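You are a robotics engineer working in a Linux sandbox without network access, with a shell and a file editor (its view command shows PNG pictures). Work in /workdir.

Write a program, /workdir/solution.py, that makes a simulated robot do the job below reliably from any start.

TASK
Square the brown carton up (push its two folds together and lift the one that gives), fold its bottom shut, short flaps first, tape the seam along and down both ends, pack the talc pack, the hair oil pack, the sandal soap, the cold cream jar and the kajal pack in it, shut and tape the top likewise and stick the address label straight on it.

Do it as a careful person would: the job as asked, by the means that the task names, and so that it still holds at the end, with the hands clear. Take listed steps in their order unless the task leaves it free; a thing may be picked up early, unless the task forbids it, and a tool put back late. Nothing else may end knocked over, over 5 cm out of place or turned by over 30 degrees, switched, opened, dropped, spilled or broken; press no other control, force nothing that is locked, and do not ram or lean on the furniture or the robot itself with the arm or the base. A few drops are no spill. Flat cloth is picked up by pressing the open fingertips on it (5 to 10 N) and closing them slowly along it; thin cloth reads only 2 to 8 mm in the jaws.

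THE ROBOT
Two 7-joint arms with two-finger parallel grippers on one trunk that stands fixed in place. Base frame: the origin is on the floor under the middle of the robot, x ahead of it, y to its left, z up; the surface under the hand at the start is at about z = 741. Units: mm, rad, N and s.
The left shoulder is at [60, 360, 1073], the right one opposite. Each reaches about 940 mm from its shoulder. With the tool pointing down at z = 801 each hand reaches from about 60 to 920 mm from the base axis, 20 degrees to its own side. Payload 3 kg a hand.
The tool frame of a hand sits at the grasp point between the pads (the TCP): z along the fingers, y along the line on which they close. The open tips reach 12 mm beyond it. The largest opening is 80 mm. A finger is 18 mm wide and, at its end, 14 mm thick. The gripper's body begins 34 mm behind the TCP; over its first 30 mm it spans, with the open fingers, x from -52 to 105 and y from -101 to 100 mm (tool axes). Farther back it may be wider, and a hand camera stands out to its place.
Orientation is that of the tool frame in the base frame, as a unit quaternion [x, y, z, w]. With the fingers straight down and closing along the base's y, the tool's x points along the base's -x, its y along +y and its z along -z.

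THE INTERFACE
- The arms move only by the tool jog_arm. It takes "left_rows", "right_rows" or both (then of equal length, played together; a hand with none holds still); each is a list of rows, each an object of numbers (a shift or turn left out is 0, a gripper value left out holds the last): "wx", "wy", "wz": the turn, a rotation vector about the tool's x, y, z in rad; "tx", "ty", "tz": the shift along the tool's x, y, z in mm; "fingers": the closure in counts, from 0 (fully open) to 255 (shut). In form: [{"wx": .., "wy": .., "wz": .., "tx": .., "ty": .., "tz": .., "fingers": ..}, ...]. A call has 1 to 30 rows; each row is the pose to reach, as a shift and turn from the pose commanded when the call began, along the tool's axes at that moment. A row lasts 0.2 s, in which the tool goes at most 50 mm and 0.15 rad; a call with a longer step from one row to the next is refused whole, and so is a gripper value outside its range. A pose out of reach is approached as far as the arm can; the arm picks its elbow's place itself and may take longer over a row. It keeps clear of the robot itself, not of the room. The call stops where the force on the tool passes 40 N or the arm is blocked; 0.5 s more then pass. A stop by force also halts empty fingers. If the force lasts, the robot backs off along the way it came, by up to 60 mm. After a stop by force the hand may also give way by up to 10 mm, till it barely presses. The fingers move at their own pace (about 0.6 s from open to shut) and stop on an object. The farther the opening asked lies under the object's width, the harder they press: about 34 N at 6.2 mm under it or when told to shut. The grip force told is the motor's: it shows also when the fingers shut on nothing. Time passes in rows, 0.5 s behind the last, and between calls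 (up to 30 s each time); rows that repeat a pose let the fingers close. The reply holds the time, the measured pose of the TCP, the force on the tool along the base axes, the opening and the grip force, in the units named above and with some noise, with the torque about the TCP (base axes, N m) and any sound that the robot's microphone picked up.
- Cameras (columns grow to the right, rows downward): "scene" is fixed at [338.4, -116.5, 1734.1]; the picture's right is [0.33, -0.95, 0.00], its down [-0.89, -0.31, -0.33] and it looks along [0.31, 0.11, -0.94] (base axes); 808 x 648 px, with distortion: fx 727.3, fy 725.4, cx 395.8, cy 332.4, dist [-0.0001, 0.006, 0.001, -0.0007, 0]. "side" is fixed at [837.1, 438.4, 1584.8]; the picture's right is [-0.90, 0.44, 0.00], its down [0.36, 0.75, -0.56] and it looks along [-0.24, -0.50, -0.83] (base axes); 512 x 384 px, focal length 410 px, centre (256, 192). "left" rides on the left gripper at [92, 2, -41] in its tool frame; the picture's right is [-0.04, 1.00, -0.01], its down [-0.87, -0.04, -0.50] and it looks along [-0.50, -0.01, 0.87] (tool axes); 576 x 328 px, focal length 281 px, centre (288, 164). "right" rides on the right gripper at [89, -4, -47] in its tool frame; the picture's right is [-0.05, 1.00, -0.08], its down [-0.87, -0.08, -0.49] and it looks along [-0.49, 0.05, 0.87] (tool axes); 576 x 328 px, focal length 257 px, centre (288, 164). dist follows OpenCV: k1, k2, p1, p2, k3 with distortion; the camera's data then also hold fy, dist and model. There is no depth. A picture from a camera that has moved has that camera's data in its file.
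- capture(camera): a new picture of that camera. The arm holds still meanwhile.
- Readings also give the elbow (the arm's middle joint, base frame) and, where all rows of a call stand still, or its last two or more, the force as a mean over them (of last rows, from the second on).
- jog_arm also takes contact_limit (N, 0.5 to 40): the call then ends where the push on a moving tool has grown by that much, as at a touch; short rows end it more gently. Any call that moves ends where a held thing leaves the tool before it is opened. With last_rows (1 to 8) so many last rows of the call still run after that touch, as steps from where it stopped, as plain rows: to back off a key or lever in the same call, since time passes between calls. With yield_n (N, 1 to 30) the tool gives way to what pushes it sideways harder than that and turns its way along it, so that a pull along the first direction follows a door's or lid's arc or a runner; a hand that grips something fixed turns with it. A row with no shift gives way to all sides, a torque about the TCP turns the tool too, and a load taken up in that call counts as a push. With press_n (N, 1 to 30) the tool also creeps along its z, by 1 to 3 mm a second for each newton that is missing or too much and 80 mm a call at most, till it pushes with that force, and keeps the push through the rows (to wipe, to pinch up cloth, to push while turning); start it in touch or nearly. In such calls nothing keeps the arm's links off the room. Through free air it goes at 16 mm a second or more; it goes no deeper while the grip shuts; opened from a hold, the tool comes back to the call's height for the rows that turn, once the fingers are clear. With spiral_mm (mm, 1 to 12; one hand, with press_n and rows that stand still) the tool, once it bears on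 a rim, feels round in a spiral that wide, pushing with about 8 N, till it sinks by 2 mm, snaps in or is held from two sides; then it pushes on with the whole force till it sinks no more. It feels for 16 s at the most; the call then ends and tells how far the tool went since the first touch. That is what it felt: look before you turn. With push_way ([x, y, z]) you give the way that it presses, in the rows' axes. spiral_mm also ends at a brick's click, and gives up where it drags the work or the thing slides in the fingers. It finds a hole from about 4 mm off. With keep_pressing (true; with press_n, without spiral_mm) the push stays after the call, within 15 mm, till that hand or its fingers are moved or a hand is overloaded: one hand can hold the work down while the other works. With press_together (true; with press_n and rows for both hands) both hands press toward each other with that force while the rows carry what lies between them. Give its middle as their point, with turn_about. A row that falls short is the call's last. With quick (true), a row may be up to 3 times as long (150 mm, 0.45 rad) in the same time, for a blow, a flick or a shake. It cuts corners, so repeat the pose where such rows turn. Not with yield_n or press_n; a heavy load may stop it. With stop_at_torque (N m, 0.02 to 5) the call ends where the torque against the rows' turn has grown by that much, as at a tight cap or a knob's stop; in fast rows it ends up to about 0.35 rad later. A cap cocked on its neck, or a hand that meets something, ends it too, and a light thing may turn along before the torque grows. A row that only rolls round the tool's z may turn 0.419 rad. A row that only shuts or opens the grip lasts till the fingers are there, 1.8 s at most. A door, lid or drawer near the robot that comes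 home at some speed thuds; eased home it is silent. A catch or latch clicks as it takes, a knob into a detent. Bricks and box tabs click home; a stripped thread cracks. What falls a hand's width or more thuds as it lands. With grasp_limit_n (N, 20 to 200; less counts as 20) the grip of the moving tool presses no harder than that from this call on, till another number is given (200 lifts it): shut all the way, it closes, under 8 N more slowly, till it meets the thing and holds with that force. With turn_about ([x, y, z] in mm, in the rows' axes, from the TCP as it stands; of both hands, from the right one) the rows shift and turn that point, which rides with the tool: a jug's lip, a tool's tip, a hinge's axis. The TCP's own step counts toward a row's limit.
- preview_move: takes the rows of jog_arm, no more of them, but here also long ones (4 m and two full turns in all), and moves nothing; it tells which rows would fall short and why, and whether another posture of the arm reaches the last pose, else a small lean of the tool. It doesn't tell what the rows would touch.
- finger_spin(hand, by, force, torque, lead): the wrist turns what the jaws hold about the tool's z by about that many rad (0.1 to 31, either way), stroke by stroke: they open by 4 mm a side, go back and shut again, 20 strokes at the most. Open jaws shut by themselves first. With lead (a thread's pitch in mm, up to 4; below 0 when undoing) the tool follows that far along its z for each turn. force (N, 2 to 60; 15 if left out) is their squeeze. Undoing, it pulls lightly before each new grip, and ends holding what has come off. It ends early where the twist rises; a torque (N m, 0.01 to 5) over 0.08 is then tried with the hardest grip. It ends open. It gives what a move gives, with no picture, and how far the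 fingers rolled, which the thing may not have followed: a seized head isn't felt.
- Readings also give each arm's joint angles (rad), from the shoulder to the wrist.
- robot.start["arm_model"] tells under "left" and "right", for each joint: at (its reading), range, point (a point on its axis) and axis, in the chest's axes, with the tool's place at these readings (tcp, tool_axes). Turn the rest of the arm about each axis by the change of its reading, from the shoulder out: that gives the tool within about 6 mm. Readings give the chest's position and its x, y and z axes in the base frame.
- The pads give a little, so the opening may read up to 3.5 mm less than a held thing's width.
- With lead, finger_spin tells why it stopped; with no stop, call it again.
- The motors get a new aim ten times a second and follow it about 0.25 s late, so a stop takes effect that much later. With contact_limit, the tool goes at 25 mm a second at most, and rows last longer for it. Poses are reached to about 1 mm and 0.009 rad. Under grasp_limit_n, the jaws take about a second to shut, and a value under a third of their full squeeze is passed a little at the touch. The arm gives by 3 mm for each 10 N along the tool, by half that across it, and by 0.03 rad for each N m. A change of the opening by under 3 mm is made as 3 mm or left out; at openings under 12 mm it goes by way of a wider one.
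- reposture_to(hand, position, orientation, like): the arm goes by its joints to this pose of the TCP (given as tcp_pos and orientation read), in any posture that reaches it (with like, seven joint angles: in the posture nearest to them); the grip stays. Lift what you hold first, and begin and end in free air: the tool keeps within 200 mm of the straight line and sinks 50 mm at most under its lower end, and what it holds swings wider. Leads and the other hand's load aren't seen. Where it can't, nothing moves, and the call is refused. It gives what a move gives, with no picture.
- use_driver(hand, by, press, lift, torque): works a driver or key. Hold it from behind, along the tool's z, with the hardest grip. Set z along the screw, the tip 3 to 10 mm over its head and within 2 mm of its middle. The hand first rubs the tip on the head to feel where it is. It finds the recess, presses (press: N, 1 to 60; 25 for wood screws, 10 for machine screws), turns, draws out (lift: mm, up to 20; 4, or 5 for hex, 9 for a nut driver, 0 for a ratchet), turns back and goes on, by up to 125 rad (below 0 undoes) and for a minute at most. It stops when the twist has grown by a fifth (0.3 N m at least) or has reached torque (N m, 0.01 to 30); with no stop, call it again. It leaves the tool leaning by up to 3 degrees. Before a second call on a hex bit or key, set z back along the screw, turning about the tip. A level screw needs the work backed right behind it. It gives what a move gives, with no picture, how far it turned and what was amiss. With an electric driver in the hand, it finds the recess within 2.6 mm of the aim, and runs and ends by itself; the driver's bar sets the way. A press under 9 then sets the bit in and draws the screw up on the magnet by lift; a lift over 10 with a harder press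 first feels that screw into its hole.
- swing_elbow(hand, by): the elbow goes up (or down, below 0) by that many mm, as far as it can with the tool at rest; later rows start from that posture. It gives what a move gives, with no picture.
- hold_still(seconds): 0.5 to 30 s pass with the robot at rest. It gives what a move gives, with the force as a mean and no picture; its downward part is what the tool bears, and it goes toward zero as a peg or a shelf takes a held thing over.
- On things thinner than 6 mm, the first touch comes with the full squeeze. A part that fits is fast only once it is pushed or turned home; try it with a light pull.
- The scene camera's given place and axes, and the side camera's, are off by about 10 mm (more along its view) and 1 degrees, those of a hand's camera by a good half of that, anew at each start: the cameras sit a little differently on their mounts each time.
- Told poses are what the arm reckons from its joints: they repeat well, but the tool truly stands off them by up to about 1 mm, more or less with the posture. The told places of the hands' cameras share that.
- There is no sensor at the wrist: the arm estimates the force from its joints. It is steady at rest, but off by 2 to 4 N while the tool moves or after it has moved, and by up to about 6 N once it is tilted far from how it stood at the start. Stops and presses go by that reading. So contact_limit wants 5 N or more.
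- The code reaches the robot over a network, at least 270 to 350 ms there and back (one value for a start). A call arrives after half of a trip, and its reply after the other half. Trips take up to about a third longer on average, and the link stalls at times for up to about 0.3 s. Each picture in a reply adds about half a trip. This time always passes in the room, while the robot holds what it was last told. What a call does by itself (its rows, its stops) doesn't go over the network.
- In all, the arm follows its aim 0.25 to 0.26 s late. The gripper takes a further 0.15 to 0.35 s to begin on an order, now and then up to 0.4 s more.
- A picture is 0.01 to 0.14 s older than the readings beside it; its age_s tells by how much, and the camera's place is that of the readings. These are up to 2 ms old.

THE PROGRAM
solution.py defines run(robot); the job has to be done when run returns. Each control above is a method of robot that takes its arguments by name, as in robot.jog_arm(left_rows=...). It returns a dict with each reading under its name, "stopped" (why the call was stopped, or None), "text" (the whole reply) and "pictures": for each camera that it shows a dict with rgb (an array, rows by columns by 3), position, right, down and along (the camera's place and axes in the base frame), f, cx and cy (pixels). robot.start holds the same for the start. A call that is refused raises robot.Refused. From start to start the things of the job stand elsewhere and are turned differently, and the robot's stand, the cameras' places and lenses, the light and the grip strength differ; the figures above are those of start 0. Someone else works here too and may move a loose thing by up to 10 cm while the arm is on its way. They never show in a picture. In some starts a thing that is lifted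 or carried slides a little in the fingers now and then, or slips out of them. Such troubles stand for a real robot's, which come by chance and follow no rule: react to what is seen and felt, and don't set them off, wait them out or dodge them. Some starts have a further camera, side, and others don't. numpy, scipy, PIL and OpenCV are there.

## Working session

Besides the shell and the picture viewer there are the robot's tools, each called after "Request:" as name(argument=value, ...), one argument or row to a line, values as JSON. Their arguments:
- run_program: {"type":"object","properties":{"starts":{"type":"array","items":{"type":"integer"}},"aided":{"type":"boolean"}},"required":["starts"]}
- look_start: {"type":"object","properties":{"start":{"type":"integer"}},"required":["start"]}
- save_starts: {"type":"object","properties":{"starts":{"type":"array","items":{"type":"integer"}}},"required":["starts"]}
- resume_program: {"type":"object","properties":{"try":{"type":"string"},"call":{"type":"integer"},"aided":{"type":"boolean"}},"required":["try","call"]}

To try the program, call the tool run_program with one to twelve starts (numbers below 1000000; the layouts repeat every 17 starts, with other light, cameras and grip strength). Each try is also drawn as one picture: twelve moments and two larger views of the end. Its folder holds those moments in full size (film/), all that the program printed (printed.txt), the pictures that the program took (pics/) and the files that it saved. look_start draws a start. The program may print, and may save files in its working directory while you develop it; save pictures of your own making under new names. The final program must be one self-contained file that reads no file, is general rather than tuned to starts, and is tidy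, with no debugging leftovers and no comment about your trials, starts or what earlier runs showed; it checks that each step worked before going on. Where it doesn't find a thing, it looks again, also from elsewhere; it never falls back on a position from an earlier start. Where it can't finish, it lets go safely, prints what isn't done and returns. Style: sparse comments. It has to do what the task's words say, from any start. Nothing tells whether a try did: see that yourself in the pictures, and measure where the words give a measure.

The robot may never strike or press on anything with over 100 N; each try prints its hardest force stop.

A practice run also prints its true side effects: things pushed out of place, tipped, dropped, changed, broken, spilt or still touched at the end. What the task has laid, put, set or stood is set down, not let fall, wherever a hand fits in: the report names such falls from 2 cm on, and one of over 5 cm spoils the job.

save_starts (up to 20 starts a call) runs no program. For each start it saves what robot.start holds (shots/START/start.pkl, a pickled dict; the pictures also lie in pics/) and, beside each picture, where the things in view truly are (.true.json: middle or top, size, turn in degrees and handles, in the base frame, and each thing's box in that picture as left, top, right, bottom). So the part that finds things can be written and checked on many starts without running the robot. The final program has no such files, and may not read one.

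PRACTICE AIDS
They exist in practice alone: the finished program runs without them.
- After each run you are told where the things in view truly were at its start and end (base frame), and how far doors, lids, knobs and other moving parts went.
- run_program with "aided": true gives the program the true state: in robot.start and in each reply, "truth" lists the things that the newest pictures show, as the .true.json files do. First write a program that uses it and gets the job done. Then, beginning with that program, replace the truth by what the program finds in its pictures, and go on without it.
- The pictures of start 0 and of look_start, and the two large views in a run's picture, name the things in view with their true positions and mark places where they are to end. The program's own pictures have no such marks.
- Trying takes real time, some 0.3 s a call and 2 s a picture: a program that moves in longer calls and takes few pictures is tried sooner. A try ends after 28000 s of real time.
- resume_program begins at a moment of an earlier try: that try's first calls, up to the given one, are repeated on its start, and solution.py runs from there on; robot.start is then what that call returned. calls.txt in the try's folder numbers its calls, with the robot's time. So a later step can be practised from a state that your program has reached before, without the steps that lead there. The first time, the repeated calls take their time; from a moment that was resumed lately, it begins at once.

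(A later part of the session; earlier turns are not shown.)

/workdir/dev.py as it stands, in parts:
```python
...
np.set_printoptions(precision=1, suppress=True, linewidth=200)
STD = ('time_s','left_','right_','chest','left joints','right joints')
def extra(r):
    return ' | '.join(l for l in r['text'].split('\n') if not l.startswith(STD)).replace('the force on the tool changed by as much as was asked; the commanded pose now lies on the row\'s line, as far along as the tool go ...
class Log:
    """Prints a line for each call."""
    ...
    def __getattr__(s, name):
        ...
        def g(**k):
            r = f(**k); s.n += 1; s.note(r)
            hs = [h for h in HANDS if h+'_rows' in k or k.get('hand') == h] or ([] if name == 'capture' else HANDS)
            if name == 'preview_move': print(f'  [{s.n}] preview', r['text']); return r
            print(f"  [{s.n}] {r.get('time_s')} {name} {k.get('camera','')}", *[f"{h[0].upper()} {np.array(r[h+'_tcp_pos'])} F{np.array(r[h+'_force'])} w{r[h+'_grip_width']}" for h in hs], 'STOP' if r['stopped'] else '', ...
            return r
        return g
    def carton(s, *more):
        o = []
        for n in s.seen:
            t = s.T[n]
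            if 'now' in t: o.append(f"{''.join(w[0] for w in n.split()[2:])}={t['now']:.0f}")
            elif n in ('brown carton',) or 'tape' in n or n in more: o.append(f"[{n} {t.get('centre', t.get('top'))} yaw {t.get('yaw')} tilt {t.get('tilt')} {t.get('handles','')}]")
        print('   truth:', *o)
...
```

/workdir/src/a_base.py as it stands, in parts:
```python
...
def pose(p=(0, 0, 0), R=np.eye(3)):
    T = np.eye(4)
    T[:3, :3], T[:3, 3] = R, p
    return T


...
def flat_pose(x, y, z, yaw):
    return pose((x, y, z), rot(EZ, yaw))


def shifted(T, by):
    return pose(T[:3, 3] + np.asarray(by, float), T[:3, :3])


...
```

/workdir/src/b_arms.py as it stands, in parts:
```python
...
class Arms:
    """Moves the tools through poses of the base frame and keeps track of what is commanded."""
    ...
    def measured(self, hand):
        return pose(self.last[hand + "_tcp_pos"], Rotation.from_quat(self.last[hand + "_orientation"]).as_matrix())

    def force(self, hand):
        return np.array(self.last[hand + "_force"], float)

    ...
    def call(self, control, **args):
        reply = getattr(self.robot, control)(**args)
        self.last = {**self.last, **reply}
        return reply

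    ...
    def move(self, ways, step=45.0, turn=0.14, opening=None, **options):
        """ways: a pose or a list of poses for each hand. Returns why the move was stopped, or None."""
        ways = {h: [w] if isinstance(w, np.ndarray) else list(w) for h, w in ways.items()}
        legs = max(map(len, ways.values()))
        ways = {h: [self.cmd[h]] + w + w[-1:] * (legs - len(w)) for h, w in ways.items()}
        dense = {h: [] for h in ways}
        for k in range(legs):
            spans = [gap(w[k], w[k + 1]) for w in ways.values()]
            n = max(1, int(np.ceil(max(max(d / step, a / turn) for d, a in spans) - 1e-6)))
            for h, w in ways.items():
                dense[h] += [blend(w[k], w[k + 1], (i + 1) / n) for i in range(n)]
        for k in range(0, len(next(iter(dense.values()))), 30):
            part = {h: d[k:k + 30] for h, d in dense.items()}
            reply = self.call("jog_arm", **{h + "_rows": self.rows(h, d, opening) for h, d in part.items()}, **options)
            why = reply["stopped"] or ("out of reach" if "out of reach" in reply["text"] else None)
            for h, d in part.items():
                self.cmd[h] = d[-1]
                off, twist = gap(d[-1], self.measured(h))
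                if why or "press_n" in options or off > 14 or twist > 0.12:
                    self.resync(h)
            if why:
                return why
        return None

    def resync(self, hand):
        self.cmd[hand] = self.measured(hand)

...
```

View /workdir/v/a.png

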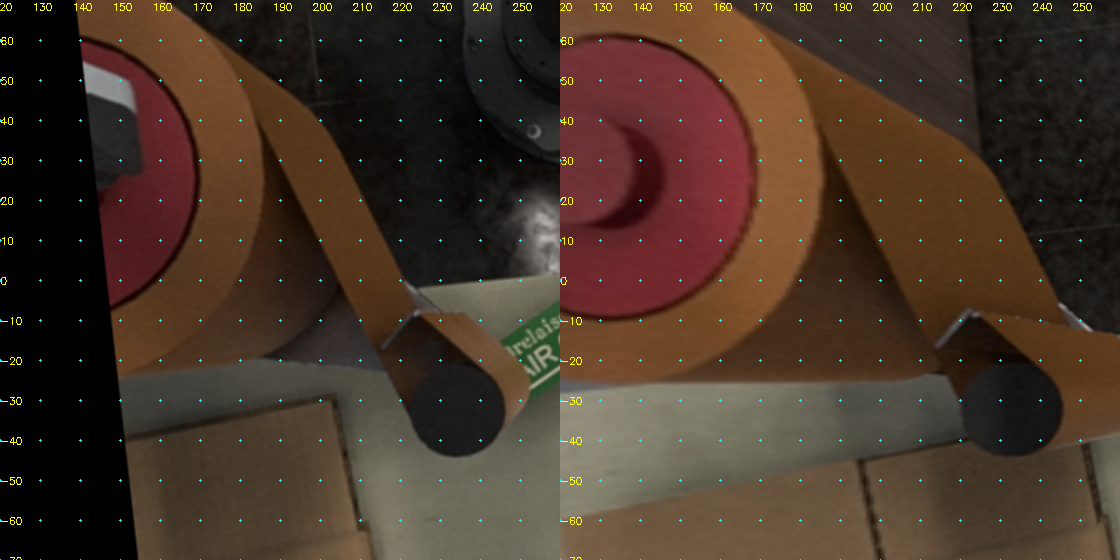

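Request:
run_program(
  starts=[13],
  aided=true,
)

```text
start 13: the program ran to its end; ended at 28 s after 15 calls; force stops 1, the hardest at 40 N; side effects: parcel left is still touched; picture: runs/006_start13/film.png
truly, at the start (base frame, mm): brown carton middle [754.0, -189.0, 735.0], turned -78.0 degrees; talc pack middle [846.0, -1.0, 747.0], turned -8.0 degrees; brown carton inside top [713.0, -198.0, 811.0], turned -78.0 degrees; hair oil pack middle [584.0, 14.0, 750.0], turned 125.0 degrees; sandal soap middle [597.0, 115.0, 746.0], turned 62.0 degrees; cold cream jar middle [683.0, 210.0, 751.0], turned -65.0 degrees; kajal pack middle [746.0, -17.0, 742.0], turned -84.0 degrees; address label middle [827.0, 122.0, 808.0], turned -84.0 degrees; brown carton front bottom flap middle [670.0, -207.0, 735.0], turned to 0.0 degrees (shut 90.0, open 0.0); brown carton left bottom flap middle [666.0, -172.0, 741.0], turned to 0.0 degrees (shut 90.0, open 0.0); brown carton back bottom flap middle [701.0, -353.0, 744.0], turned to 0.0 degrees (shut 90.0, open 0.0); brown carton right bottom flap middle [712.0, -387.0, 737.0], turned to -0.0 degrees (shut 90.0, open 0.0); label feeder middle [853.0, 125.0, 770.0], turned -84.0 degrees; brown carton left wall middle [747.0, -155.0, 741.0], turned to 2.0 degrees (shut 90.0, open 0.0); brown carton back wall middle [785.0, -336.0, 744.0], turned to 178.0 degrees (shut 90.0, open 0.0); brown carton left top flap middle [828.0, -138.0, 741.0], turned to 0.0 degrees (shut 90.0, open 0.0)
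truly, at the end (base frame, mm): brown carton middle [680.0, -203.0, 735.0], turned -85.0 degrees; talc pack middle [846.0, -1.0, 747.0], turned -8.0 degrees; brown carton inside top [638.0, -206.0, 811.0], turned -85.0 degrees; hair oil pack middle [584.0, 14.0, 750.0], turned 125.0 degrees; sandal soap middle [597.0, 115.0, 746.0], turned 62.0 degrees; cold cream jar middle [683.0, 210.0, 751.0], turned -65.0 degrees; kajal pack middle [746.0, -17.0, 742.0], turned -84.0 degrees; address label middle [827.0, 122.0, 808.0], turned -84.0 degrees; brown carton left wall middle [677.0, -168.0, 741.0], turned to 2.0 degrees (shut 90.0, open 0.0); brown carton right wall middle [695.0, -388.0, 737.0], turned to 2.0 degrees (shut 90.0, open 0.0); brown carton left bottom flap middle [595.0, -175.0, 741.0], turned to 0.0 degrees (shut 90.0, open 0.0); brown carton left top flap middle [759.0, -161.0, 741.0], turned to 0.0 degrees (shut 90.0, open 0.0); brown carton back wall middle [692.0, -352.0, 744.0], turned to 178.0 degrees (shut 90.0, open 0.0); brown carton right top flap middle [777.0, -381.0, 737.0], turned to -0.0 degrees (shut 90.0, open 0.0); brown carton right bottom flap middle [613.0, -394.0, 737.0], turned to -0.0 degrees (shut 90.0, open 0.0); brown carton front bottom flap middle [594.0, -210.0, 735.0], turned to 0.0 degrees (shut 90.0, open 0.0)
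truly, parts that move: brown carton front bottom flap turns from 90 (shut) to 0 (open) degrees: 0 at the start, 0 to 0 on the way, 0 at the end; brown carton left bottom flap turns from 90 (shut) to 0 (open) degrees: 0 at the start, 0 to 0 on the way, 0 at the end; brown carton back bottom flap turns from 90 (shut) to 0 (open) degrees: 0 at the start, 0 to 0 on the way, -0 at the end; brown carton right bottom flap turns from 90 (shut) to 0 (open) degrees: -0 at the start, -0 to -0 on the way, -0 at the end; brown carton left wall turns from 90 (shut) to 0 (open) degrees: 2 at the start, 2 to 2 on the way, 2 at the end; brown carton back wall turns from 90 (shut) to 0 (open) degrees: 178 at the start, 178 to 178 on the way, 178 at the end; brown carton left top flap turns from 90 (shut) to 0 (open) degrees: 0 at the start, 0 to 0 on the way, 0 at the end; brown carton back top flap turns from 90 (shut) to 0 (open) degrees: 0 at the start, 0 to 0 on the way, 0 at the end
  [1] 2.3 jog_arm  R [ 769.8 -262.7  773.7] F[ 1.4 -1.7  0.9] w80.0  
  [2] 4.2 jog_arm  R [ 770.4 -262.3  758.1] F[ 0.5 -0.5 -0.3] w80.0 STOP stopped in row 1 (right hand): touch
  [3] 6.7 jog_arm  R [ 661.1 -289.3  757.8] F[2.6 1.  7.2] w80.0  
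  [4] 8.2 jog_arm  R [ 660.  -290.5  854.1] F[ 0.4 -1.3 -0.2] w80.0  
  [5] None capture scene  taken
   truth: [brown carton [680.0, -209.0, 735.0] yaw -85.0 tilt 0 ] bw=178 bbf=-0 fbf=0 lw=2 rbf=0 lbf=0 btf=0 ftf=0
  [6] 12.9 jog_arm  L [668.4 -75.1 844.6] F[-0.5  0.7  0.8] w50.0 R [ 703.4 -492.3  840.4] F[ 0.5 -0.6  3.3] w50.0  
  [7] 15.1 jog_arm  L [668.  -75.7 751.1] F[ 1.6  0.4 -1.6] w50.0 R [ 703.1 -492.1  748.3] F[ 1.2 -2.1  0.7] w50.0 STOP stops so far: 1, the hardest at 40 N | stopped in row 5 (right hand): the force on the tool passed its limit at 40 N (the readings are from after the stop); the commanded pose is now the measured one
  [8] 17.5 jog_arm  L [669.2 -85.9 749.3] F[-0.1  1.   0.5] w50.0 R [ 703.1 -482.5  748.3] F[ 0.4 -2.   1.4] w50.0  stops so far: 1, the hardest at 40 N
   truth: [brown carton [680.0, -209.0, 735.0] yaw -85.0 tilt 0 ] lw=2 rbf=-0 ltf=0 lbf=0 bw=178 bbf=-0 ftf=0 btf=0
  [9] 19.1 jog_arm  R [ 702.5 -474.9  749.1] F[ 0.3 -2.1  0.6] w50.0 STOP stops so far: 1, the hardest at 40 N | stopped in row 1 (right hand): touch
   truth: [brown carton [680.0, -203.0, 735.0] yaw -85.0 tilt 0 ] lw=2 lbf=0 ltf=0 rbf=-0 bw=178 fbf=0 ftf=0 bbf=-0
-187.71864706331934
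  [10] 20.8 jog_arm  R [ 703.8 -474.8  762.2] F[ 0.5 -2.4  1.6] w50.0  stops so far: 1, the hardest at 40 N
   truth: [brown carton [680.0, -203.0, 735.0] yaw -85.0 tilt 0 ] lw=2 lbf=0 ltf=0 rbf=-0 bw=178 fbf=0 ftf=0 btf=0
  [11] 22.5 jog_arm  R [ 703.1 -473.   775. ] F[-0.4 -1.9  1.8] w50.0  stops so far: 1, the hardest at 40 N
   truth: [brown carton [680.0, -203.0, 735.0] yaw -85.0 tilt 0 ] lw=2 lbf=0 ltf=0 bw=178 rbf=-0 fbf=0 ftf=0 btf=0
  [12] 24.7 jog_arm  R [ 702.7 -466.1  800.1] F[ 0.4 -1.8  2.4] w50.0  stops so far: 1, the hardest at 40 N
   truth: [brown carton [680.0, -203.0, 735.0] yaw -85.0 tilt 0 ] lw=2 lbf=0 ltf=0 bw=178 rbf=-0 fbf=0 ftf=0 btf=0
  [13] 27.0 jog_arm  R [ 701.4 -455.1  823.6] F[ 1.1 -2.5  1. ] w50.0  stops so far: 1, the hardest at 40 N
   truth: [brown carton [680.0, -203.0, 735.0] yaw -85.0 tilt 0 ] lw=2 lbf=0 ltf=0 bw=178 rbf=-0 fbf=0 ftf=0 btf=0
  [14] None capture side  taken
  [15] None capture right  taken
```

```bash
cd /workdir; sed -i "s/STD = ('time_s',/STD = ('stops so far','taken','time_s',/" dev.py; cat > solution.py <<'E'
import sys; sys.path.insert(0,'/workdir')
from dev import *
def run(robot):
    print([k for k in robot.start if 'left' not in k and 'right' not in k])
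    robot = Log(robot); A = Arms(robot)
    F = flat_pose(680,-203,733,5) @ pose((0,-75,0))
    R0 = A.cmd['right']
    R = lambda a,pre=5: shifted(R0, F[:3,:3]@(0,pre+150*(1-np.cos(rad(a))),150*np.sin(rad(a))))
    last=0
    for a in (0,3,6,10,20,30,45,60,75,90):
        A.move({'right': [R(b) for b in np.linspace(last,a,4)[1:]]}, step=6); robot.carton(); last=a
        if a in (30,90): A.call('capture', camera='side')
E
```

```text
(no output)
```

Request:
resume_program(
  try="006_start13",
  call=9,
  aided=true,
)

```text
start 13: the program ran to its end; ended at 42 s after 12 calls; force stops 2, the hardest at 42 N; side effects: the hand isn't clear of parcel; picture: runs/007_start13/film.png
truly, at the start (base frame, mm): brown carton middle [754.0, -189.0, 735.0], turned -78.0 degrees; talc pack middle [846.0, -1.0, 747.0], turned -8.0 degrees; brown carton inside top [713.0, -198.0, 811.0], turned -78.0 degrees; hair oil pack middle [584.0, 14.0, 750.0], turned 125.0 degrees; sandal soap middle [597.0, 115.0, 746.0], turned 62.0 degrees; cold cream jar middle [683.0, 210.0, 751.0], turned -65.0 degrees; kajal pack middle [746.0, -17.0, 742.0], turned -84.0 degrees; address label middle [827.0, 122.0, 808.0], turned -84.0 degrees; brown carton front bottom flap middle [670.0, -207.0, 735.0], turned to 0.0 degrees (shut 90.0, open 0.0); brown carton left bottom flap middle [666.0, -172.0, 741.0], turned to 0.0 degrees (shut 90.0, open 0.0); brown carton back bottom flap middle [701.0, -353.0, 744.0], turned to 0.0 degrees (shut 90.0, open 0.0); brown carton right bottom flap middle [712.0, -387.0, 737.0], turned to -0.0 degrees (shut 90.0, open 0.0); label feeder middle [853.0, 125.0, 770.0], turned -84.0 degrees; brown carton left wall middle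 [747.0, -155.0, 741.0], turned to 2.0 degrees (shut 90.0, open 0.0); brown carton back wall middle [785.0, -336.0, 744.0], turned to 178.0 degrees (shut 90.0, open 0.0); brown carton left top flap middle [828.0, -138.0, 741.0], turned to 0.0 degrees (shut 90.0, open 0.0)
truly, at the end (base frame, mm): brown carton middle [681.0, -166.0, 735.0], turned -85.0 degrees; talc pack middle [846.0, -1.0, 747.0], turned -8.0 degrees; brown carton inside top [639.0, -170.0, 811.0], turned -85.0 degrees; hair oil pack middle [584.0, 14.0, 750.0], turned 125.0 degrees; sandal soap middle [597.0, 115.0, 746.0], turned 62.0 degrees; cold cream jar middle [683.0, 210.0, 751.0], turned -65.0 degrees; kajal pack middle [747.0, -11.0, 742.0], turned -85.0 degrees; address label middle [827.0, 122.0, 808.0], turned -84.0 degrees; brown carton left wall middle [678.0, -131.0, 741.0], turned to 2.0 degrees (shut 90.0, open 0.0); brown carton left top flap middle [760.0, -124.0, 741.0], turned to 0.2 degrees (shut 90.0, open 0.0); brown carton left bottom flap middle [596.0, -138.0, 741.0], turned to 0.2 degrees (shut 90.0, open 0.0); brown carton front top flap middle [767.0, -159.0, 735.0], turned to 0.1 degrees (shut 90.0, open 0.0); brown carton front bottom flap middle [595.0, -173.0, 735.0], turned to 0.0 degrees (shut 90.0, open 0.0); brown carton back wall middle [693.0, -316.0, 744.0], turned to 178.0 degrees (shut 90.0, open 0.0); brown carton back bottom flap middle [607.0, -323.0, 743.0], turned to 0.5 degrees (shut 90.0, open 0.0); brown carton back top flap middle [779.0, -309.0, 743.0], turned to 0.5 degrees (shut 90.0, open 0.0)
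truly, parts that move: brown carton front bottom flap turns from 90 (shut) to 0 (open) degrees: 0 at the start, 0 to 0 on the way, 0 at the end; brown carton left bottom flap turns from 90 (shut) to 0 (open) degrees: 0 at the start, 0 to 0.2 on the way, 0.2 at the end; brown carton back bottom flap turns from 90 (shut) to 0 (open) degrees: 0 at the start, 0 to 0.5 on the way, 0.5 at the end; brown carton right bottom flap turns from 90 (shut) to 0 (open) degrees: -0 at the start, -0 to -0 on the way, -0 at the end; brown carton left wall turns from 90 (shut) to 0 (open) degrees: 2 at the start, 2 to 2.2 on the way, 2 at the end; brown carton back wall turns from 90 (shut) to 0 (open) degrees: 178 at the start, 177.8 to 178 on the way, 178 at the end; brown carton left top flap turns from 90 (shut) to 0 (open) degrees: 0 at the start, 0 to 0.2 on the way, 0.2 at the end; brown carton back top flap turns from 90 (shut) to 0 (open) degrees: 0 at the start, 0 to 0.5 on the way, 0.5 at the end
['stopped', 'text', 'time_s', 'chest position', 'chest axes', 'stops so far', 'truth', 'pictures', 'arm_model']
  [1] 20.6 jog_arm  R [ 702.4 -472.3  748.7] F[ 0.9 -5.9  1.5] w50.0  
   truth: [brown carton [680.0, -200.0, 735.0] yaw -85.0 tilt 0 ] lw=2 lbf=0 ltf=0 rbf=-0 bw=178 fbf=0 ftf=0 btf=0
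  [2] 22.1 jog_arm  R [ 701.8 -471.4  756.7] F[-0.1 -5.3  1.3] w50.0  
   truth: [brown carton [680.0, -200.0, 736.0] yaw -85.0 tilt 1 ] lw=2 lbf=0 ltf=0 rbf=-0 bw=178 fbf=0 ftf=0 bbf=0
  [3] 23.6 jog_arm  R [ 702.5 -470.9  764.3] F[ 0.1 -5.3  1.9] w50.0  
   truth: [brown carton [680.0, -200.0, 739.0] yaw -85.0 tilt 2 ] lw=2 lbf=0 ltf=0 rbf=-0 bw=178 fbf=0 ftf=0 btf=0
  [4] 25.1 jog_arm  R [ 702.  -470.1  775. ] F[ 0.4 -5.2  2.1] w50.0  
   truth: [brown carton [680.0, -200.0, 742.0] yaw -85.0 tilt 4 ] lw=2 lbf=0 ltf=0 rbf=-0 bw=178 fbf=0 ftf=0 bbf=0
  [5] 27.2 jog_arm  R [ 701.8 -465.8  800.7] F[ 1.8 -9.5  2.3] w50.0  
   truth: [brown carton [680.0, -198.0, 750.0] yaw -85.0 tilt 8 ] lw=2 lbf=0 ltf=0 rbf=-0 bw=178 fbf=0 ftf=0 btf=0
  [6] 29.2 jog_arm  R [ 700.8 -457.2  825.4] F[  1.5 -13.3   3.2] w50.0  
   truth: [brown carton [680.0, -193.0, 757.0] yaw -85.0 tilt 12 ] lw=2 ltf=0 lbf=0 rbf=-0 bw=178 ftf=0 fbf=0 bbf=0
  [7] None capture side  
  [8] 32.5 jog_arm  R [ 698.9 -439.7  859.4] F[  2.1 -21.7   7.7] w50.0  
   truth: [brown carton [680.0, -182.0, 767.0] yaw -85.0 tilt 17 ] lw=2 ltf=0 lbf=0 rbf=-0 bw=178 ftf=0 fbf=0 bbf=0
  [9] 34.8 jog_arm  R [ 698.7 -418.   874.5] F[ 1.4 -1.7  0.6] w50.0 STOP stopped in row 8 (right hand): the force on the tool passed its limit at 42 N (the readings are from after the stop); the commanded pose is now the measured one
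   truth: [brown carton [681.0, -166.0, 735.0] yaw -85.0 tilt 0 ] lw=2 ltf=0 lbf=0 ftf=0 fbf=0 bw=178 rbf=-0 bbf=0
  [10] 38.2 jog_arm  R [ 692.8 -359.8  894.3] F[-0.1 -1.   0.9] w50.0  
   truth: [brown carton [681.0, -166.0, 735.0] yaw -85.0 tilt 0 ] lw=2 ltf=0 lbf=0 ftf=0 fbf=0 bw=178 rbf=-0 bbf=0
  [11] 40.9 jog_arm  R [ 689.6 -321.2  899.9] F[-0.9 -0.5  1.7] w50.0  
   truth: [brown carton [681.0, -166.0, 735.0] yaw -85.0 tilt 0 ] lw=2 ltf=0 lbf=0 ftf=0 fbf=0 bw=178 bbf=0 btf=0
  [12] None capture side
```

```bash
cd /workdir
python3 - <<'E'
s=open('/workdir/dev.py').read()
s=s.replace("            if name == 'preview_move'","            if s.quiet and not extra(r): return r\n            if name == 'preview_move'")
s=s.replace("    def carton(s, *more):","""    def wall(s):
        for n in s.seen:
            if n.endswith('wall'): return 180-s.T[n]['now'] if 'back' in n else s.T[n]['now']
    def carton(s, *more):""")
open('/workdir/dev.py','w').write(s)
E
cat > solution.py <<'E'
import sys; sys.path.insert(0,'/workdir')
from dev import *
def run(robot):
    robot = Log(robot, True); A = Arms(robot)
    zt=733
    for ll,lz,rl,rz in ((0,1.5,0,10),(6,3.3,10,10.5),(0,1.5,0,2),(0,1.5,-10,5),(0,5,0,10)):
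        t = robot.T['brown carton']; print('CONFIG',ll,lz,rl,rz,t['centre'])
        F = flat_pose(*t['centre'][:2], zt, t['yaw']+90) @ pose((0,-75,0))
        tip = pose((9,0,-12))
        L = lambda y,z: F@pose((0,y,z),rot(EX,-ll) @ aim(-EZ, EY))@tip
        R = lambda y,z: F@pose((0,y,z),rot(EX,rl) @ aim(-EZ, -EY))@tip
        A.move({'left': L(192,18), 'right': R(-192,18)}, step=10)
        A.resync('left'); A.resync('right')
        A.move({'left': L(192,lz), 'right': R(-192,rz)}, step=2)
        for d,up in ((0,0),(2,0),(3.5,0),(5,0),(5,4),(5,10),(5,20)):
            if A.move({'left': L(185-d,lz), 'right': R(-185+d,rz+up)}, step=1.5): break
            print(d,up,A.force('left'),A.force('right'),robot.wall(),robot.T['brown carton']['tilt'], (inv(F)@A.measured('left')@inv(tip))[:3,3], (inv(F)@A.measured('right')@inv(tip))[:3,3])
        if robot.wall()>4: break
        A.move({'left': L(183,lz), 'right': R(-183,rz)}, step=3)
        A.move({'left': L(192,lz), 'right': R(-192,rz)}, step=3)
    A.call('capture', camera='left')
    A.call('capture', camera='right')
E
```

```text
(no output)
```

Request:
resume_program(
  try="006_start13",
  call=8,
  aided=true,
)

```text
start 13: the program ran to its end; ended at 113 s after 57 calls; force stops 1, the hardest at 40 N; side effects: the hand isn't clear of parcel; picture: runs/008_start13/film.png
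truly, at the start (base frame, mm): brown carton middle [754.0, -189.0, 735.0], turned -78.0 degrees; talc pack middle [846.0, -1.0, 747.0], turned -8.0 degrees; brown carton inside top [713.0, -198.0, 811.0], turned -78.0 degrees; hair oil pack middle [584.0, 14.0, 750.0], turned 125.0 degrees; sandal soap middle [597.0, 115.0, 746.0], turned 62.0 degrees; cold cream jar middle [683.0, 210.0, 751.0], turned -65.0 degrees; kajal pack middle [746.0, -17.0, 742.0], turned -84.0 degrees; address label middle [827.0, 122.0, 808.0], turned -84.0 degrees; brown carton front bottom flap middle [670.0, -207.0, 735.0], turned to 0.0 degrees (shut 90.0, open 0.0); brown carton left bottom flap middle [666.0, -172.0, 741.0], turned to 0.0 degrees (shut 90.0, open 0.0); brown carton back bottom flap middle [701.0, -353.0, 744.0], turned to 0.0 degrees (shut 90.0, open 0.0); brown carton right bottom flap middle [712.0, -387.0, 737.0], turned to -0.0 degrees (shut 90.0, open 0.0); label feeder middle [853.0, 125.0, 770.0], turned -84.0 degrees; brown carton left wall middle [747.0, -155.0, 741.0], turned to 2.0 degrees (shut 90.0, open 0.0); brown carton back wall middle [785.0, -336.0, 744.0], turned to 178.0 degrees (shut 90.0, open 0.0); brown carton left top flap middle [828.0, -138.0, 741.0], turned to 0.0 degrees (shut 90.0, open 0.0)
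truly, at the end (base frame, mm): brown carton middle [680.0, -214.0, 735.0], turned -85.0 degrees; talc pack middle [846.0, -1.0, 747.0], turned -8.0 degrees; brown carton inside top [638.0, -218.0, 811.0], turned -85.0 degrees; hair oil pack middle [584.0, 14.0, 750.0], turned 125.0 degrees; sandal soap middle [597.0, 115.0, 746.0], turned 62.0 degrees; cold cream jar middle [683.0, 210.0, 751.0], turned -65.0 degrees; kajal pack middle [746.0, -17.0, 742.0], turned -84.0 degrees; address label middle [827.0, 122.0, 808.0], turned -84.0 degrees; brown carton left wall middle [677.0, -179.0, 741.0], turned to 2.0 degrees (shut 90.0, open 0.0); brown carton right wall middle [696.0, -399.0, 737.0], turned to 2.0 degrees (shut 90.0, open 0.0); brown carton left top flap middle [759.0, -172.0, 741.0], turned to 0.0 degrees (shut 90.0, open 0.0); brown carton right bottom flap middle [614.0, -406.0, 737.0], turned to -0.0 degrees (shut 90.0, open 0.0); brown carton left bottom flap middle [595.0, -187.0, 741.0], turned to 0.0 degrees (shut 90.0, open 0.0); brown carton right top flap middle [779.0, -391.0, 737.0], turned to -0.0 degrees (shut 90.0, open 0.0); brown carton back wall middle [693.0, -364.0, 744.0], turned to 178.0 degrees (shut 90.0, open 0.0); brown carton back bottom flap middle [607.0, -371.0, 744.0], turned to 0.0 degrees (shut 90.0, open 0.0)
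truly, parts that move: brown carton front bottom flap turns from 90 (shut) to 0 (open) degrees: 0 at the start, 0 to 0 on the way, 0 at the end; brown carton left bottom flap turns from 90 (shut) to 0 (open) degrees: 0 at the start, 0 to 0 on the way, 0 at the end; brown carton back bottom flap turns from 90 (shut) to 0 (open) degrees: 0 at the start, 0 to 0 on the way, 0 at the end; brown carton right bottom flap turns from 90 (shut) to 0 (open) degrees: -0 at the start, -0 to -0 on the way, -0 at the end; brown carton left wall turns from 90 (shut) to 0 (open) degrees: 2 at the start, 2 to 2.1 on the way, 2 at the end; brown carton back wall turns from 90 (shut) to 0 (open) degrees: 178 at the start, 177.9 to 178 on the way, 178 at the end; brown carton left top flap turns from 90 (shut) to 0 (open) degrees: 0 at the start, 0 to 0 on the way, 0 at the end; brown carton back top flap turns from 90 (shut) to 0 (open) degrees: 0 at the start, 0 to 0 on the way, 0 at the end
]
2 0 [ 0.5  4.  -1.7] [ 1.1 -5.   0. ] 2.0 0 [  0.3 184.9   2.9] [   0.5 -184.5   10.6]
3.5 0 [-0.9  5.6 -0.6] [ 1.7 -7.  -0.1] 2.0 0 [  0.2 184.6   2.9] [   0.3 -184.7   10.5]
5 0 [-0.2  9.4 -1.4] [  1.4 -10.7   0.2] 2.0 0 [  1.8 184.    2.8] [  -0.3 -185.1   11. ]
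5 4 [ 0.7  0.4 -1.8] [ 1.5 -1.1  1.3] 2.0 0 [ -0.  180.    3.5] [   0.5 -180.    14.2]
5 10 [ 0.6  0.4 -1.9] [ 1.  -1.3  0.5] 2.0 0 [ -0.  180.1   3.5] [  -0.1 -179.7   19.6]
5 20 [ 0.3  0.3 -1.8] [ 2.  -1.7  1.8] 2.0 0 [ -0.  180.1   3.5] [  -0.1 -180.4   29.6]
CONFIG 0 1.5 0 2 [680.0, -214.0, 735.0]
0 0 [-0.3  1.2  0. ] [ 0.1 -2.  -0.1] 2.0 0 [  0.1 185.1   1. ] [  -0.1 -184.7    2. ]
2 0 [-0.7  6.  -0.6] [ 0.4 -5.7 -0.2] 2.0 0 [  0.6 184.8   1.3] [  -0.  -184.8    2. ]
3.5 0 [-1.4  7.6  0.6] [ 0.5 -7.9 -0.6] 2.0 0 [  1.6 184.4   1. ] [  -0.1 -185.     2.2]
5 0 [ 0.1 10.8 -0.1] [  0.8 -10.6  -0.8] 2.0 0 [  2.2 184.5   0.7] [  -0.5 -185.     2.4]
5 4 [ 0.2 10.7  0.5] [  1.  -10.5  -0.6] 2.0 0 [  2.2 184.5   0.7] [  -0.7 -184.7    6.3]
5 10 [ 0.  10.9  0.1] [  0.6 -10.1  -1.2] 2.0 1 [  2.3 184.6   0.7] [  -0.6 -184.5   11.9]
5 20 [-0.1 10.6 -0.2] [ 1.4 -9.2 -0.1] 2.0 2 [  2.2 184.4   0.7] [  -0.7 -184.5   22.2]
CONFIG 0 1.5 -10 5 [680.0, -214.0, 735.0]
0 0 [0.8 3.7 0.3] [ 0.4 -1.3 -0.5] 2.0 0 [  0.5 184.9   1.5] [   0.1 -185.5    5.5]
2 0 [0.3 6.  0.3] [ 1.  -5.2 -0.8] 2.0 0 [  0.5 184.7   1.5] [   0.4 -185.6    5.5]
3.5 0 [-0.4  9.1  1.3] [ 1.4 -8.9 -1.3] 2.0 0 [  0.9 184.5   1.5] [  -0.2 -185.6    5.5]
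5 0 [-1.2 12.8  2.6] [  2.2 -12.4  -1.3] 2.0 0 [  1.3 184.3   1.4] [  -0.1 -185.9    5.6]
5 4 [-0.4 10.3 -1.1] [  1.5 -11.4  -1.1] 2.0 0 [  0.9 184.7   1. ] [  -1.5 -185.4    8.5]
5 10 [-0.5 11.  -1. ] [  0.9 -11.2  -0.5] 2.0 1 [  1.6 184.5   0.7] [  -1.3 -185.5   15.2]
5 20 [-0.5 10.4 -0.9] [ 1.6 -9.2 -1.2] 2.0 3 [  1.5 184.2   0.8] [  -1.1 -185.2   24.6]
CONFIG 0 5 0 10 [680.0, -214.0, 735.0]
0 0 [ 0.4  0.8 -1.4] [-0.1 -0.3  0.2] 2.0 0 [  0.4 185.    5.1] [  -0.2 -186.1    8.9]
2 0 [ 1.2  2.5 -0.6] [ 0.8 -2.9 -1.3] 2.0 0 [  0.2 184.1   4.9] [  -0.1 -185.4    8.9]
3.5 0 [0.4 5.8 1.2] [ 1.8 -6.2 -1.1] 2.0 0 [  0.3 184.    4.8] [  -1.3 -185.4    8.9]
5 0 [-0.1  8.2  1.4] [ 1.4 -8.6 -0.6] 2.0 0 [  1.  183.7   4.8] [  -0.8 -185.5    9. ]
5 4 [-0.5  8.7  2. ] [ 1.5 -8.6 -0.9] 2.1 1 [  0.9 183.7   4.7] [  -0.3 -185.    13.4]
5 10 [-0.3  8.5  1.7] [ 0.1 -8.7 -0.7] 2.1 2 [  0.9 183.8   4.7] [  -0.4 -185.1   20.1]
5 20 [-0.2  8.1  1.6] [ 0.4 -7.3 -0.9] 2.1 3 [  0.9 183.7   4.8] [   0.1 -184.6   30.1]
```

```bash
cd /workdir; python3 - <<'E'
s=open('solution.py').read()
s=s.replace("((0,1.5,0,10),(6,3.3,10,10.5),(0,1.5,0,2),(0,1.5,-10,5),(0,5,0,10))","((0,1.5,0,2),(3,2,-15,5),(3,2,0,10))")
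s=s.replace("((0,0),(2,0),(3.5,0),(5,0),(5,4),(5,10),(5,20))","((0,0),(9,0),(14,0),(14,5),(14,15),(14,30))")
open('solution.py','w').write(s)
E
```

```text
(no output)
```

Request:
resume_program(
  try="006_start13",
  call=8,
  aided=true,
)

```text
start 13: the program ran to its end; ended at 66 s after 26 calls; force stops 3, the hardest at 42 N; side effects: the hand isn't clear of parcel; picture: runs/009_start13/film.png
truly, at the start (base frame, mm): brown carton middle [754.0, -189.0, 735.0], turned -78.0 degrees; talc pack middle [846.0, -1.0, 747.0], turned -8.0 degrees; brown carton inside top [713.0, -198.0, 811.0], turned -78.0 degrees; hair oil pack middle [584.0, 14.0, 750.0], turned 125.0 degrees; sandal soap middle [597.0, 115.0, 746.0], turned 62.0 degrees; cold cream jar middle [683.0, 210.0, 751.0], turned -65.0 degrees; kajal pack middle [746.0, -17.0, 742.0], turned -84.0 degrees; address label middle [827.0, 122.0, 808.0], turned -84.0 degrees; brown carton front bottom flap middle [670.0, -207.0, 735.0], turned to 0.0 degrees (shut 90.0, open 0.0); brown carton left bottom flap middle [666.0, -172.0, 741.0], turned to 0.0 degrees (shut 90.0, open 0.0); brown carton back bottom flap middle [701.0, -353.0, 744.0], turned to 0.0 degrees (shut 90.0, open 0.0); brown carton right bottom flap middle [712.0, -387.0, 737.0], turned to -0.0 degrees (shut 90.0, open 0.0); label feeder middle [853.0, 125.0, 770.0], turned -84.0 degrees; brown carton left wall middle [747.0, -155.0, 741.0], turned to 2.0 degrees (shut 90.0, open 0.0); brown carton back wall middle [785.0, -336.0, 744.0], turned to 178.0 degrees (shut 90.0, open 0.0); brown carton left top flap middle [828.0, -138.0, 741.0], turned to 0.0 degrees (shut 90.0, open 0.0)
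truly, at the end (base frame, mm): talc pack middle [846.0, -1.0, 747.0], turned -8.0 degrees; brown carton inside top [636.0, -214.0, 811.0], turned -85.0 degrees; hair oil pack middle [584.0, 14.0, 750.0], turned 125.0 degrees; sandal soap middle [597.0, 115.0, 746.0], turned 62.0 degrees; cold cream jar middle [683.0, 210.0, 751.0], turned -65.0 degrees; kajal pack middle [746.0, -17.0, 742.0], turned -84.0 degrees; address label middle [827.0, 122.0, 808.0], turned -84.0 degrees; brown carton right wall middle [694.0, -395.0, 737.0], turned to 2.0 degrees (shut 90.0, open 0.0); brown carton left wall middle [675.0, -176.0, 741.0], turned to 2.0 degrees (shut 90.0, open 0.0); brown carton right bottom flap middle [612.0, -402.0, 737.0], turned to -0.0 degrees (shut 90.0, open 0.0); brown carton right top flap middle [776.0, -388.0, 737.0], turned to 0.1 degrees (shut 90.0, open 0.0); brown carton left bottom flap middle [593.0, -183.0, 741.0], turned to 0.0 degrees (shut 90.0, open 0.0); brown carton back wall middle [691.0, -360.0, 744.0], turned to 178.0 degrees (shut 90.0, open 0.0); brown carton left top flap middle [757.0, -169.0, 741.0], turned to 0.0 degrees (shut 90.0, open 0.0); brown carton back bottom flap middle [605.0, -368.0, 744.0], turned to 0.0 degrees (shut 90.0, open 0.0); brown carton back top flap middle [777.0, -353.0, 744.0], turned to 0.0 degrees (shut 90.0, open 0.0)
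truly, parts that move: brown carton front bottom flap turns from 90 (shut) to 0 (open) degrees: 0 at the start, 0 to 0.1 on the way, 0.1 at the end; brown carton left bottom flap turns from 90 (shut) to 0 (open) degrees: 0 at the start, 0 to 0 on the way, 0 at the end; brown carton back bottom flap turns from 90 (shut) to 0 (open) degrees: 0 at the start, 0 to 0 on the way, 0 at the end; brown carton right bottom flap turns from 90 (shut) to 0 (open) degrees: -0 at the start, -0 to -0 on the way, -0 at the end; brown carton left wall turns from 90 (shut) to 0 (open) degrees: 2 at the start, 2 to 2.9 on the way, 2 at the end; brown carton back wall turns from 90 (shut) to 0 (open) degrees: 178 at the start, 177.1 to 178 on the way, 178 at the end; brown carton left top flap turns from 90 (shut) to 0 (open) degrees: 0 at the start, 0 to 0 on the way, 0 at the end; brown carton right wall turns from 90 (shut) to 0 (open) degrees: 2 at the start, 2 to 2.9 on the way, 2 at the end
CONFIG 0 1.5 0 2 [680.0, -209.0, 735.0]
0 0 [ 0.4  0.4 -1.2] [ 0.8 -1.7  1.2] 2.0 0 [ -0.1 185.8   1. ] [   0.5 -183.9    2.4]
9 0 [-1.8 17.9  4. ] [  2.8 -17.8   0.8] 2.0 0 [  2.9 184.3   0.8] [  -0.2 -184.8    2.9]
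14 0 [-0.9 27.4  4.7] [  3.6 -26.9   0.7] 2.6 0 [  5.  183.9   0.8] [  -1.  -185.2    4.1]
  [6] 30.4 jog_arm  L [676.3 -86.5 746.1] F[0.8 1.7 0.4] w50.0 R [ 702.  -472.9  752.4] F[ 1.3 -2.9 -0.3] w50.0 STOP stopped in row 10 (right hand): the force on the tool passed its limit at 40 N (the readings are from after the stop); the commanded pose is now the measured one
CONFIG 3 2 -15 5 [677.0, -209.0, 735.0]
0 0 [ 0.1  0.8 -0.6] [ 0.3 -0.4 -1.1] 2.0 0 [  0.  185.9   2.3] [  -0.  -185.     5.9]
9 0 [-3.2 18.4  2.9] [  1.6 -17.2  -0.4] 2.0 0 [  2.9 184.7   1.5] [  -0.9 -185.5    5.8]
14 0 [-4.9 27.3  3.2] [  2.5 -25.9  -0.4] 2.0 0 [  4.4 184.3   1.4] [  -1.  -185.8    6. ]
  [14] 46.0 jog_arm  L [672.8 -84.9 745.9] F[0.9 2.  1.8] w50.0 R [ 698.9 -468.2  757.7] F[ 0.9  0.7 -1. ] w50.0 STOP stopped in row 11 (left hand): the force on the tool passed its limit at 42 N (the readings are from after the stop); the commanded pose is now the measured one
CONFIG 3 2 0 10 [677.0, -209.0, 735.0]
0 0 [ 1.   1.  -1.3] [1.4 0.2 0.6] 2.0 0 [ -0.4 185.    1.9] [   0.1 -185.7    9.7]
9 0 [-3.9 17.6  3.9] [  2.9 -16.8   0.3] 2.6 0 [  1.6 183.7   1.6] [  -0.9 -185.4   10.9]
14 0 [-7.1 26.5  6.9] [  4.1 -26.1   0.4] 2.9 0 [  2.6 183.1   1.5] [  -1.2 -185.7   11.8]
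  [22] 61.6 jog_arm  L [670.6 -88.5 746.4] F[-0.6  0.5 -0.5] w49.8 R [ 698.7 -473.1  760.7] F[-0.7 -0.6 -1.2] w50.0 STOP stopped in row 10 (right hand): the force on the tool passed its limit at 42 N (the readings are from after the stop); the commanded pose is now the measured one
```

```bash
cd /workdir; python3 - <<'E'
s=open('/workdir/src/b_arms.py').read()
s=s.replace('''                off, twist = gap(d[-1], self.measured(h))
                if why or "press_n" in options or off > 14 or twist > 0.12:''','''                if why or "press_n" in options:''')
open('/workdir/src/b_arms.py','w').write(s)
E
cat > solution.py <<'E'
import sys; sys.path.insert(0,'/workdir')
from dev import *
def run(robot):
    robot = Log(robot, True); A = Arms(robot)
    zt=733
    ll,lz,rl,rz = 4,2,2,9.5
    t = robot.T['brown carton']
    F = flat_pose(*t['centre'][:2], zt, t['yaw']+90) @ pose((0,-75,0))
    tip = pose((9,0,-12))
    L = lambda y,z: F@pose((0,y,z),rot(EX,-ll) @ aim(-EZ, EY))@tip
    R = lambda y,z: F@pose((0,y,z),rot(EX,rl) @ aim(-EZ, -EY))@tip
    A.move({'left': L(192,18), 'right': R(-192,18)}, step=10)
    A.move({'left': L(192,lz), 'right': R(-192,rz)}, step=2)
    def rep(*a): print(*a,A.force('left'),A.force('right'),robot.wall(),robot.T['brown carton']['tilt'], (inv(F)@A.measured('left')@inv(tip))[:3,3], (inv(F)@A.measured('right')@inv(tip))[:3,3])
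    for a,d,sink in ((2,0,0),(2,11,0),(3,11,0),(4,11,0),(6,11,0),(9,9,0),(13,7,0),(20,5,0),(30,4,0),(40,3,0),(50,2,0),(60,2,0),(70,1,0),(80,0,0),(90,0,0)):
        if A.move({'left': L(185-d,lz), 'right': R(-35-150*np.cos(rad(a))+d,rz-5.2+150*np.sin(rad(a))-sink)}, step=1.5 if a<10 else 5): break
        rep(a,d)
        if a in (20,90): A.call('capture', camera='side')
E
```

```text
(no output)
```

Request:
resume_program(
  try="006_start13",
  call=8,
  aided=true,
)

```text
start 13: the program ran to its end; ended at 51 s after 19 calls; force stops 0; side effects: parcel right is still touched; parcel back is still touched; parcel left is still touched; picture: runs/010_start13/film.png
truly, at the start (base frame, mm): brown carton middle [754.0, -189.0, 735.0], turned -78.0 degrees; talc pack middle [846.0, -1.0, 747.0], turned -8.0 degrees; brown carton inside top [713.0, -198.0, 811.0], turned -78.0 degrees; hair oil pack middle [584.0, 14.0, 750.0], turned 125.0 degrees; sandal soap middle [597.0, 115.0, 746.0], turned 62.0 degrees; cold cream jar middle [683.0, 210.0, 751.0], turned -65.0 degrees; kajal pack middle [746.0, -17.0, 742.0], turned -84.0 degrees; address label middle [827.0, 122.0, 808.0], turned -84.0 degrees; brown carton front bottom flap middle [670.0, -207.0, 735.0], turned to 0.0 degrees (shut 90.0, open 0.0); brown carton left bottom flap middle [666.0, -172.0, 741.0], turned to 0.0 degrees (shut 90.0, open 0.0); brown carton back bottom flap middle [701.0, -353.0, 744.0], turned to 0.0 degrees (shut 90.0, open 0.0); brown carton right bottom flap middle [712.0, -387.0, 737.0], turned to -0.0 degrees (shut 90.0, open 0.0); label feeder middle [853.0, 125.0, 770.0], turned -84.0 degrees; brown carton left wall middle [747.0, -155.0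, 741.0], turned to 2.0 degrees (shut 90.0, open 0.0); brown carton back wall middle [785.0, -336.0, 744.0], turned to 178.0 degrees (shut 90.0, open 0.0); brown carton left top flap middle [828.0, -138.0, 741.0], turned to 0.0 degrees (shut 90.0, open 0.0)
truly, at the end (base frame, mm): brown carton middle [687.0, -264.0, 742.0], turned -86.0 degrees; talc pack middle [846.0, -1.0, 747.0], turned -8.0 degrees; hair oil pack middle [584.0, 14.0, 750.0], turned 125.0 degrees; sandal soap middle [597.0, 115.0, 746.0], turned 62.0 degrees; cold cream jar middle [683.0, 210.0, 751.0], turned -65.0 degrees; kajal pack middle [746.0, -17.0, 742.0], turned -84.0 degrees; address label middle [827.0, 122.0, 808.0], turned -84.0 degrees; brown carton left wall middle [677.0, -131.0, 814.0], turned to 106.4 degrees (shut 90.0, open 0.0); brown carton right wall middle [693.0, -354.0, 816.0], turned to 106.4 degrees (shut 90.0, open 0.0); brown carton left bottom flap middle [595.0, -137.0, 814.0], turned to 0.0 degrees (shut 90.0, open 0.0); brown carton left top flap middle [759.0, -125.0, 815.0], turned to 0.0 degrees (shut 90.0, open 0.0); brown carton right bottom flap middle [611.0, -360.0, 816.0], turned to -0.0 degrees (shut 90.0, open 0.0); brown carton back wall middle [683.0, -221.0, 889.0], turned to 73.6 degrees (shut 90.0, open 0.0); brown carton right top flap middle [775.0, -347.0, 816.0], turned to -0.0 degrees (shut 90.0, open 0.0); brown carton back bottom flap middle [597.0, -227.0, 889.0], turned to 0.0 degrees (shut 90.0, open 0.0); brown carton back top flap middle [769.0, -214.0, 889.0], turned to 0.0 degrees (shut 90.0, open 0.0)
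truly, parts that move: brown carton front bottom flap turns from 90 (shut) to 0 (open) degrees: 0 at the start, 0 to 0 on the way, 0 at the end; brown carton left bottom flap turns from 90 (shut) to 0 (open) degrees: 0 at the start, 0 to 0 on the way, 0 at the end; brown carton back bottom flap turns from 90 (shut) to 0 (open) degrees: 0 at the start, 0 to 0 on the way, 0 at the end; brown carton right bottom flap turns from 90 (shut) to 0 (open) degrees: -0 at the start, -0 to -0 on the way, -0 at the end; brown carton left wall turns from 90 (shut) to 0 (open) degrees: 2 at the start, 2 to 106.4 on the way, 106.4 at the end; brown carton back wall turns from 90 (shut) to 0 (open) degrees: 178 at the start, 73.6 to 178 on the way, 73.6 at the end; brown carton left top flap turns from 90 (shut) to 0 (open) degrees: 0 at the start, 0 to 0 on the way, 0 at the end; brown carton right wall turns from 90 (shut) to 0 (open) degrees: 2 at the start, 2 to 106.4 on the way, 106.4 at the end
2 0 [-0.8  1.9 -0.5] [ 1.1 -2.3  1.6] 2.0 0 [  0.6 184.9   2.4] [  -0.1 -184.4    9.8]
2 11 [-4.3 22.7  5.8] [  2.8 -23.8   1.4] 2.6 0 [  2.5 183.    2. ] [  -0.7 -185.6   11.7]
3 11 [-3.9 22.4  5.7] [  3.2 -23.5   1.9] 3.9 0 [  2.7 182.9   2. ] [  -0.6 -185.6   15. ]
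4 11 [-2.9 22.   5.4] [  2.8 -23.1   2. ] 4.9 0 [  2.8 182.9   2. ] [  -0.6 -185.5   17.5]
6 11 [-3.3 22.   5.2] [  3.3 -23.    2.3] 6.8 0 [  2.9 182.9   1.9] [  -0.3 -185.    22.7]
9 9 [-2.  18.2  4.4] [  2.7 -19.    2.6] 10.0 0 [  2.6 183.1   1.9] [  -0.3 -183.6   31.2]
13 7 [ 0.2 14.6  2.9] [  2.7 -15.6   1.5] 13.6 0 [  1.7 183.8   1.9] [  -0.  -181.1   40.2]
20 5 [ 0.7 11.2  2.1] [  2.3 -11.2   0.7] 20.8 0 [  1.3 184.2   1.8] [  -0.2 -175.7   58.2]
30 4 [1.4 7.8 1.1] [ 1.5 -9.2  1.9] 30.8 0 [  1.3 184.    1.9] [   0.1 -164.8   81.5]
40 3 [2.  5.3 0.1] [-0.2 -6.4  2.6] 41.5 0 [  0.8 184.1   1.9] [  -0.2 -149.   103. ]
50 2 [ 2.1  3.1 -0.3] [ 0.6 -5.   0.5] 51.4 0 [  0.5 184.2   1.9] [  -0.1 -130.9  120.8]
60 2 [-3.4 10.   5.9] [  2.  -10.2   1.1] 61.2 0 [  2.7 185.9   5.5] [  -0.4 -111.7  135.3]
70 1 [-1.6 18.3 11.7] [  2.2 -12.8   3.1] 73.8 0 [  5.1 187.8  10.2] [ -0.2 -91.8 147.8]
80 0 [ 1.5  4.8 -0.4] [ 0.2 -5.6  0.4] 100.3 0 [  0.9 186.6   2.2] [ -0.1 -62.2 153.3]
90 0 [-4.1 18.8  1.1] [  3.8 -23.1   2.2] 106.3 0 [  3.4 189.6   3.5] [ -0.4 -46.8 155.7]
```

```bash
cd /workdir
tail -3 runs/010_start13/calls.txt; cat > solution.py <<'E'
import sys; sys.path.insert(0,'/workdir')
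from dev import *
def run(robot):
    robot = Log(robot, False); A = Arms(robot)
    R0=A.cmd['right']
    for y,z in ((-25,0),(-45,0),(-70,0),(-100,-10),(-130,-30),(-170,-30)):
        A.move({'right': shifted(R0,(0,y,z))}, step=5); robot.carton()
    A.call('capture', camera='side')
    for k in range(2): A.call('hold_still', seconds=10); robot.carton()
E
```

```text
25 48.5 s jog_arm
26 50.6 s jog_arm
27 50.9 s capture
```

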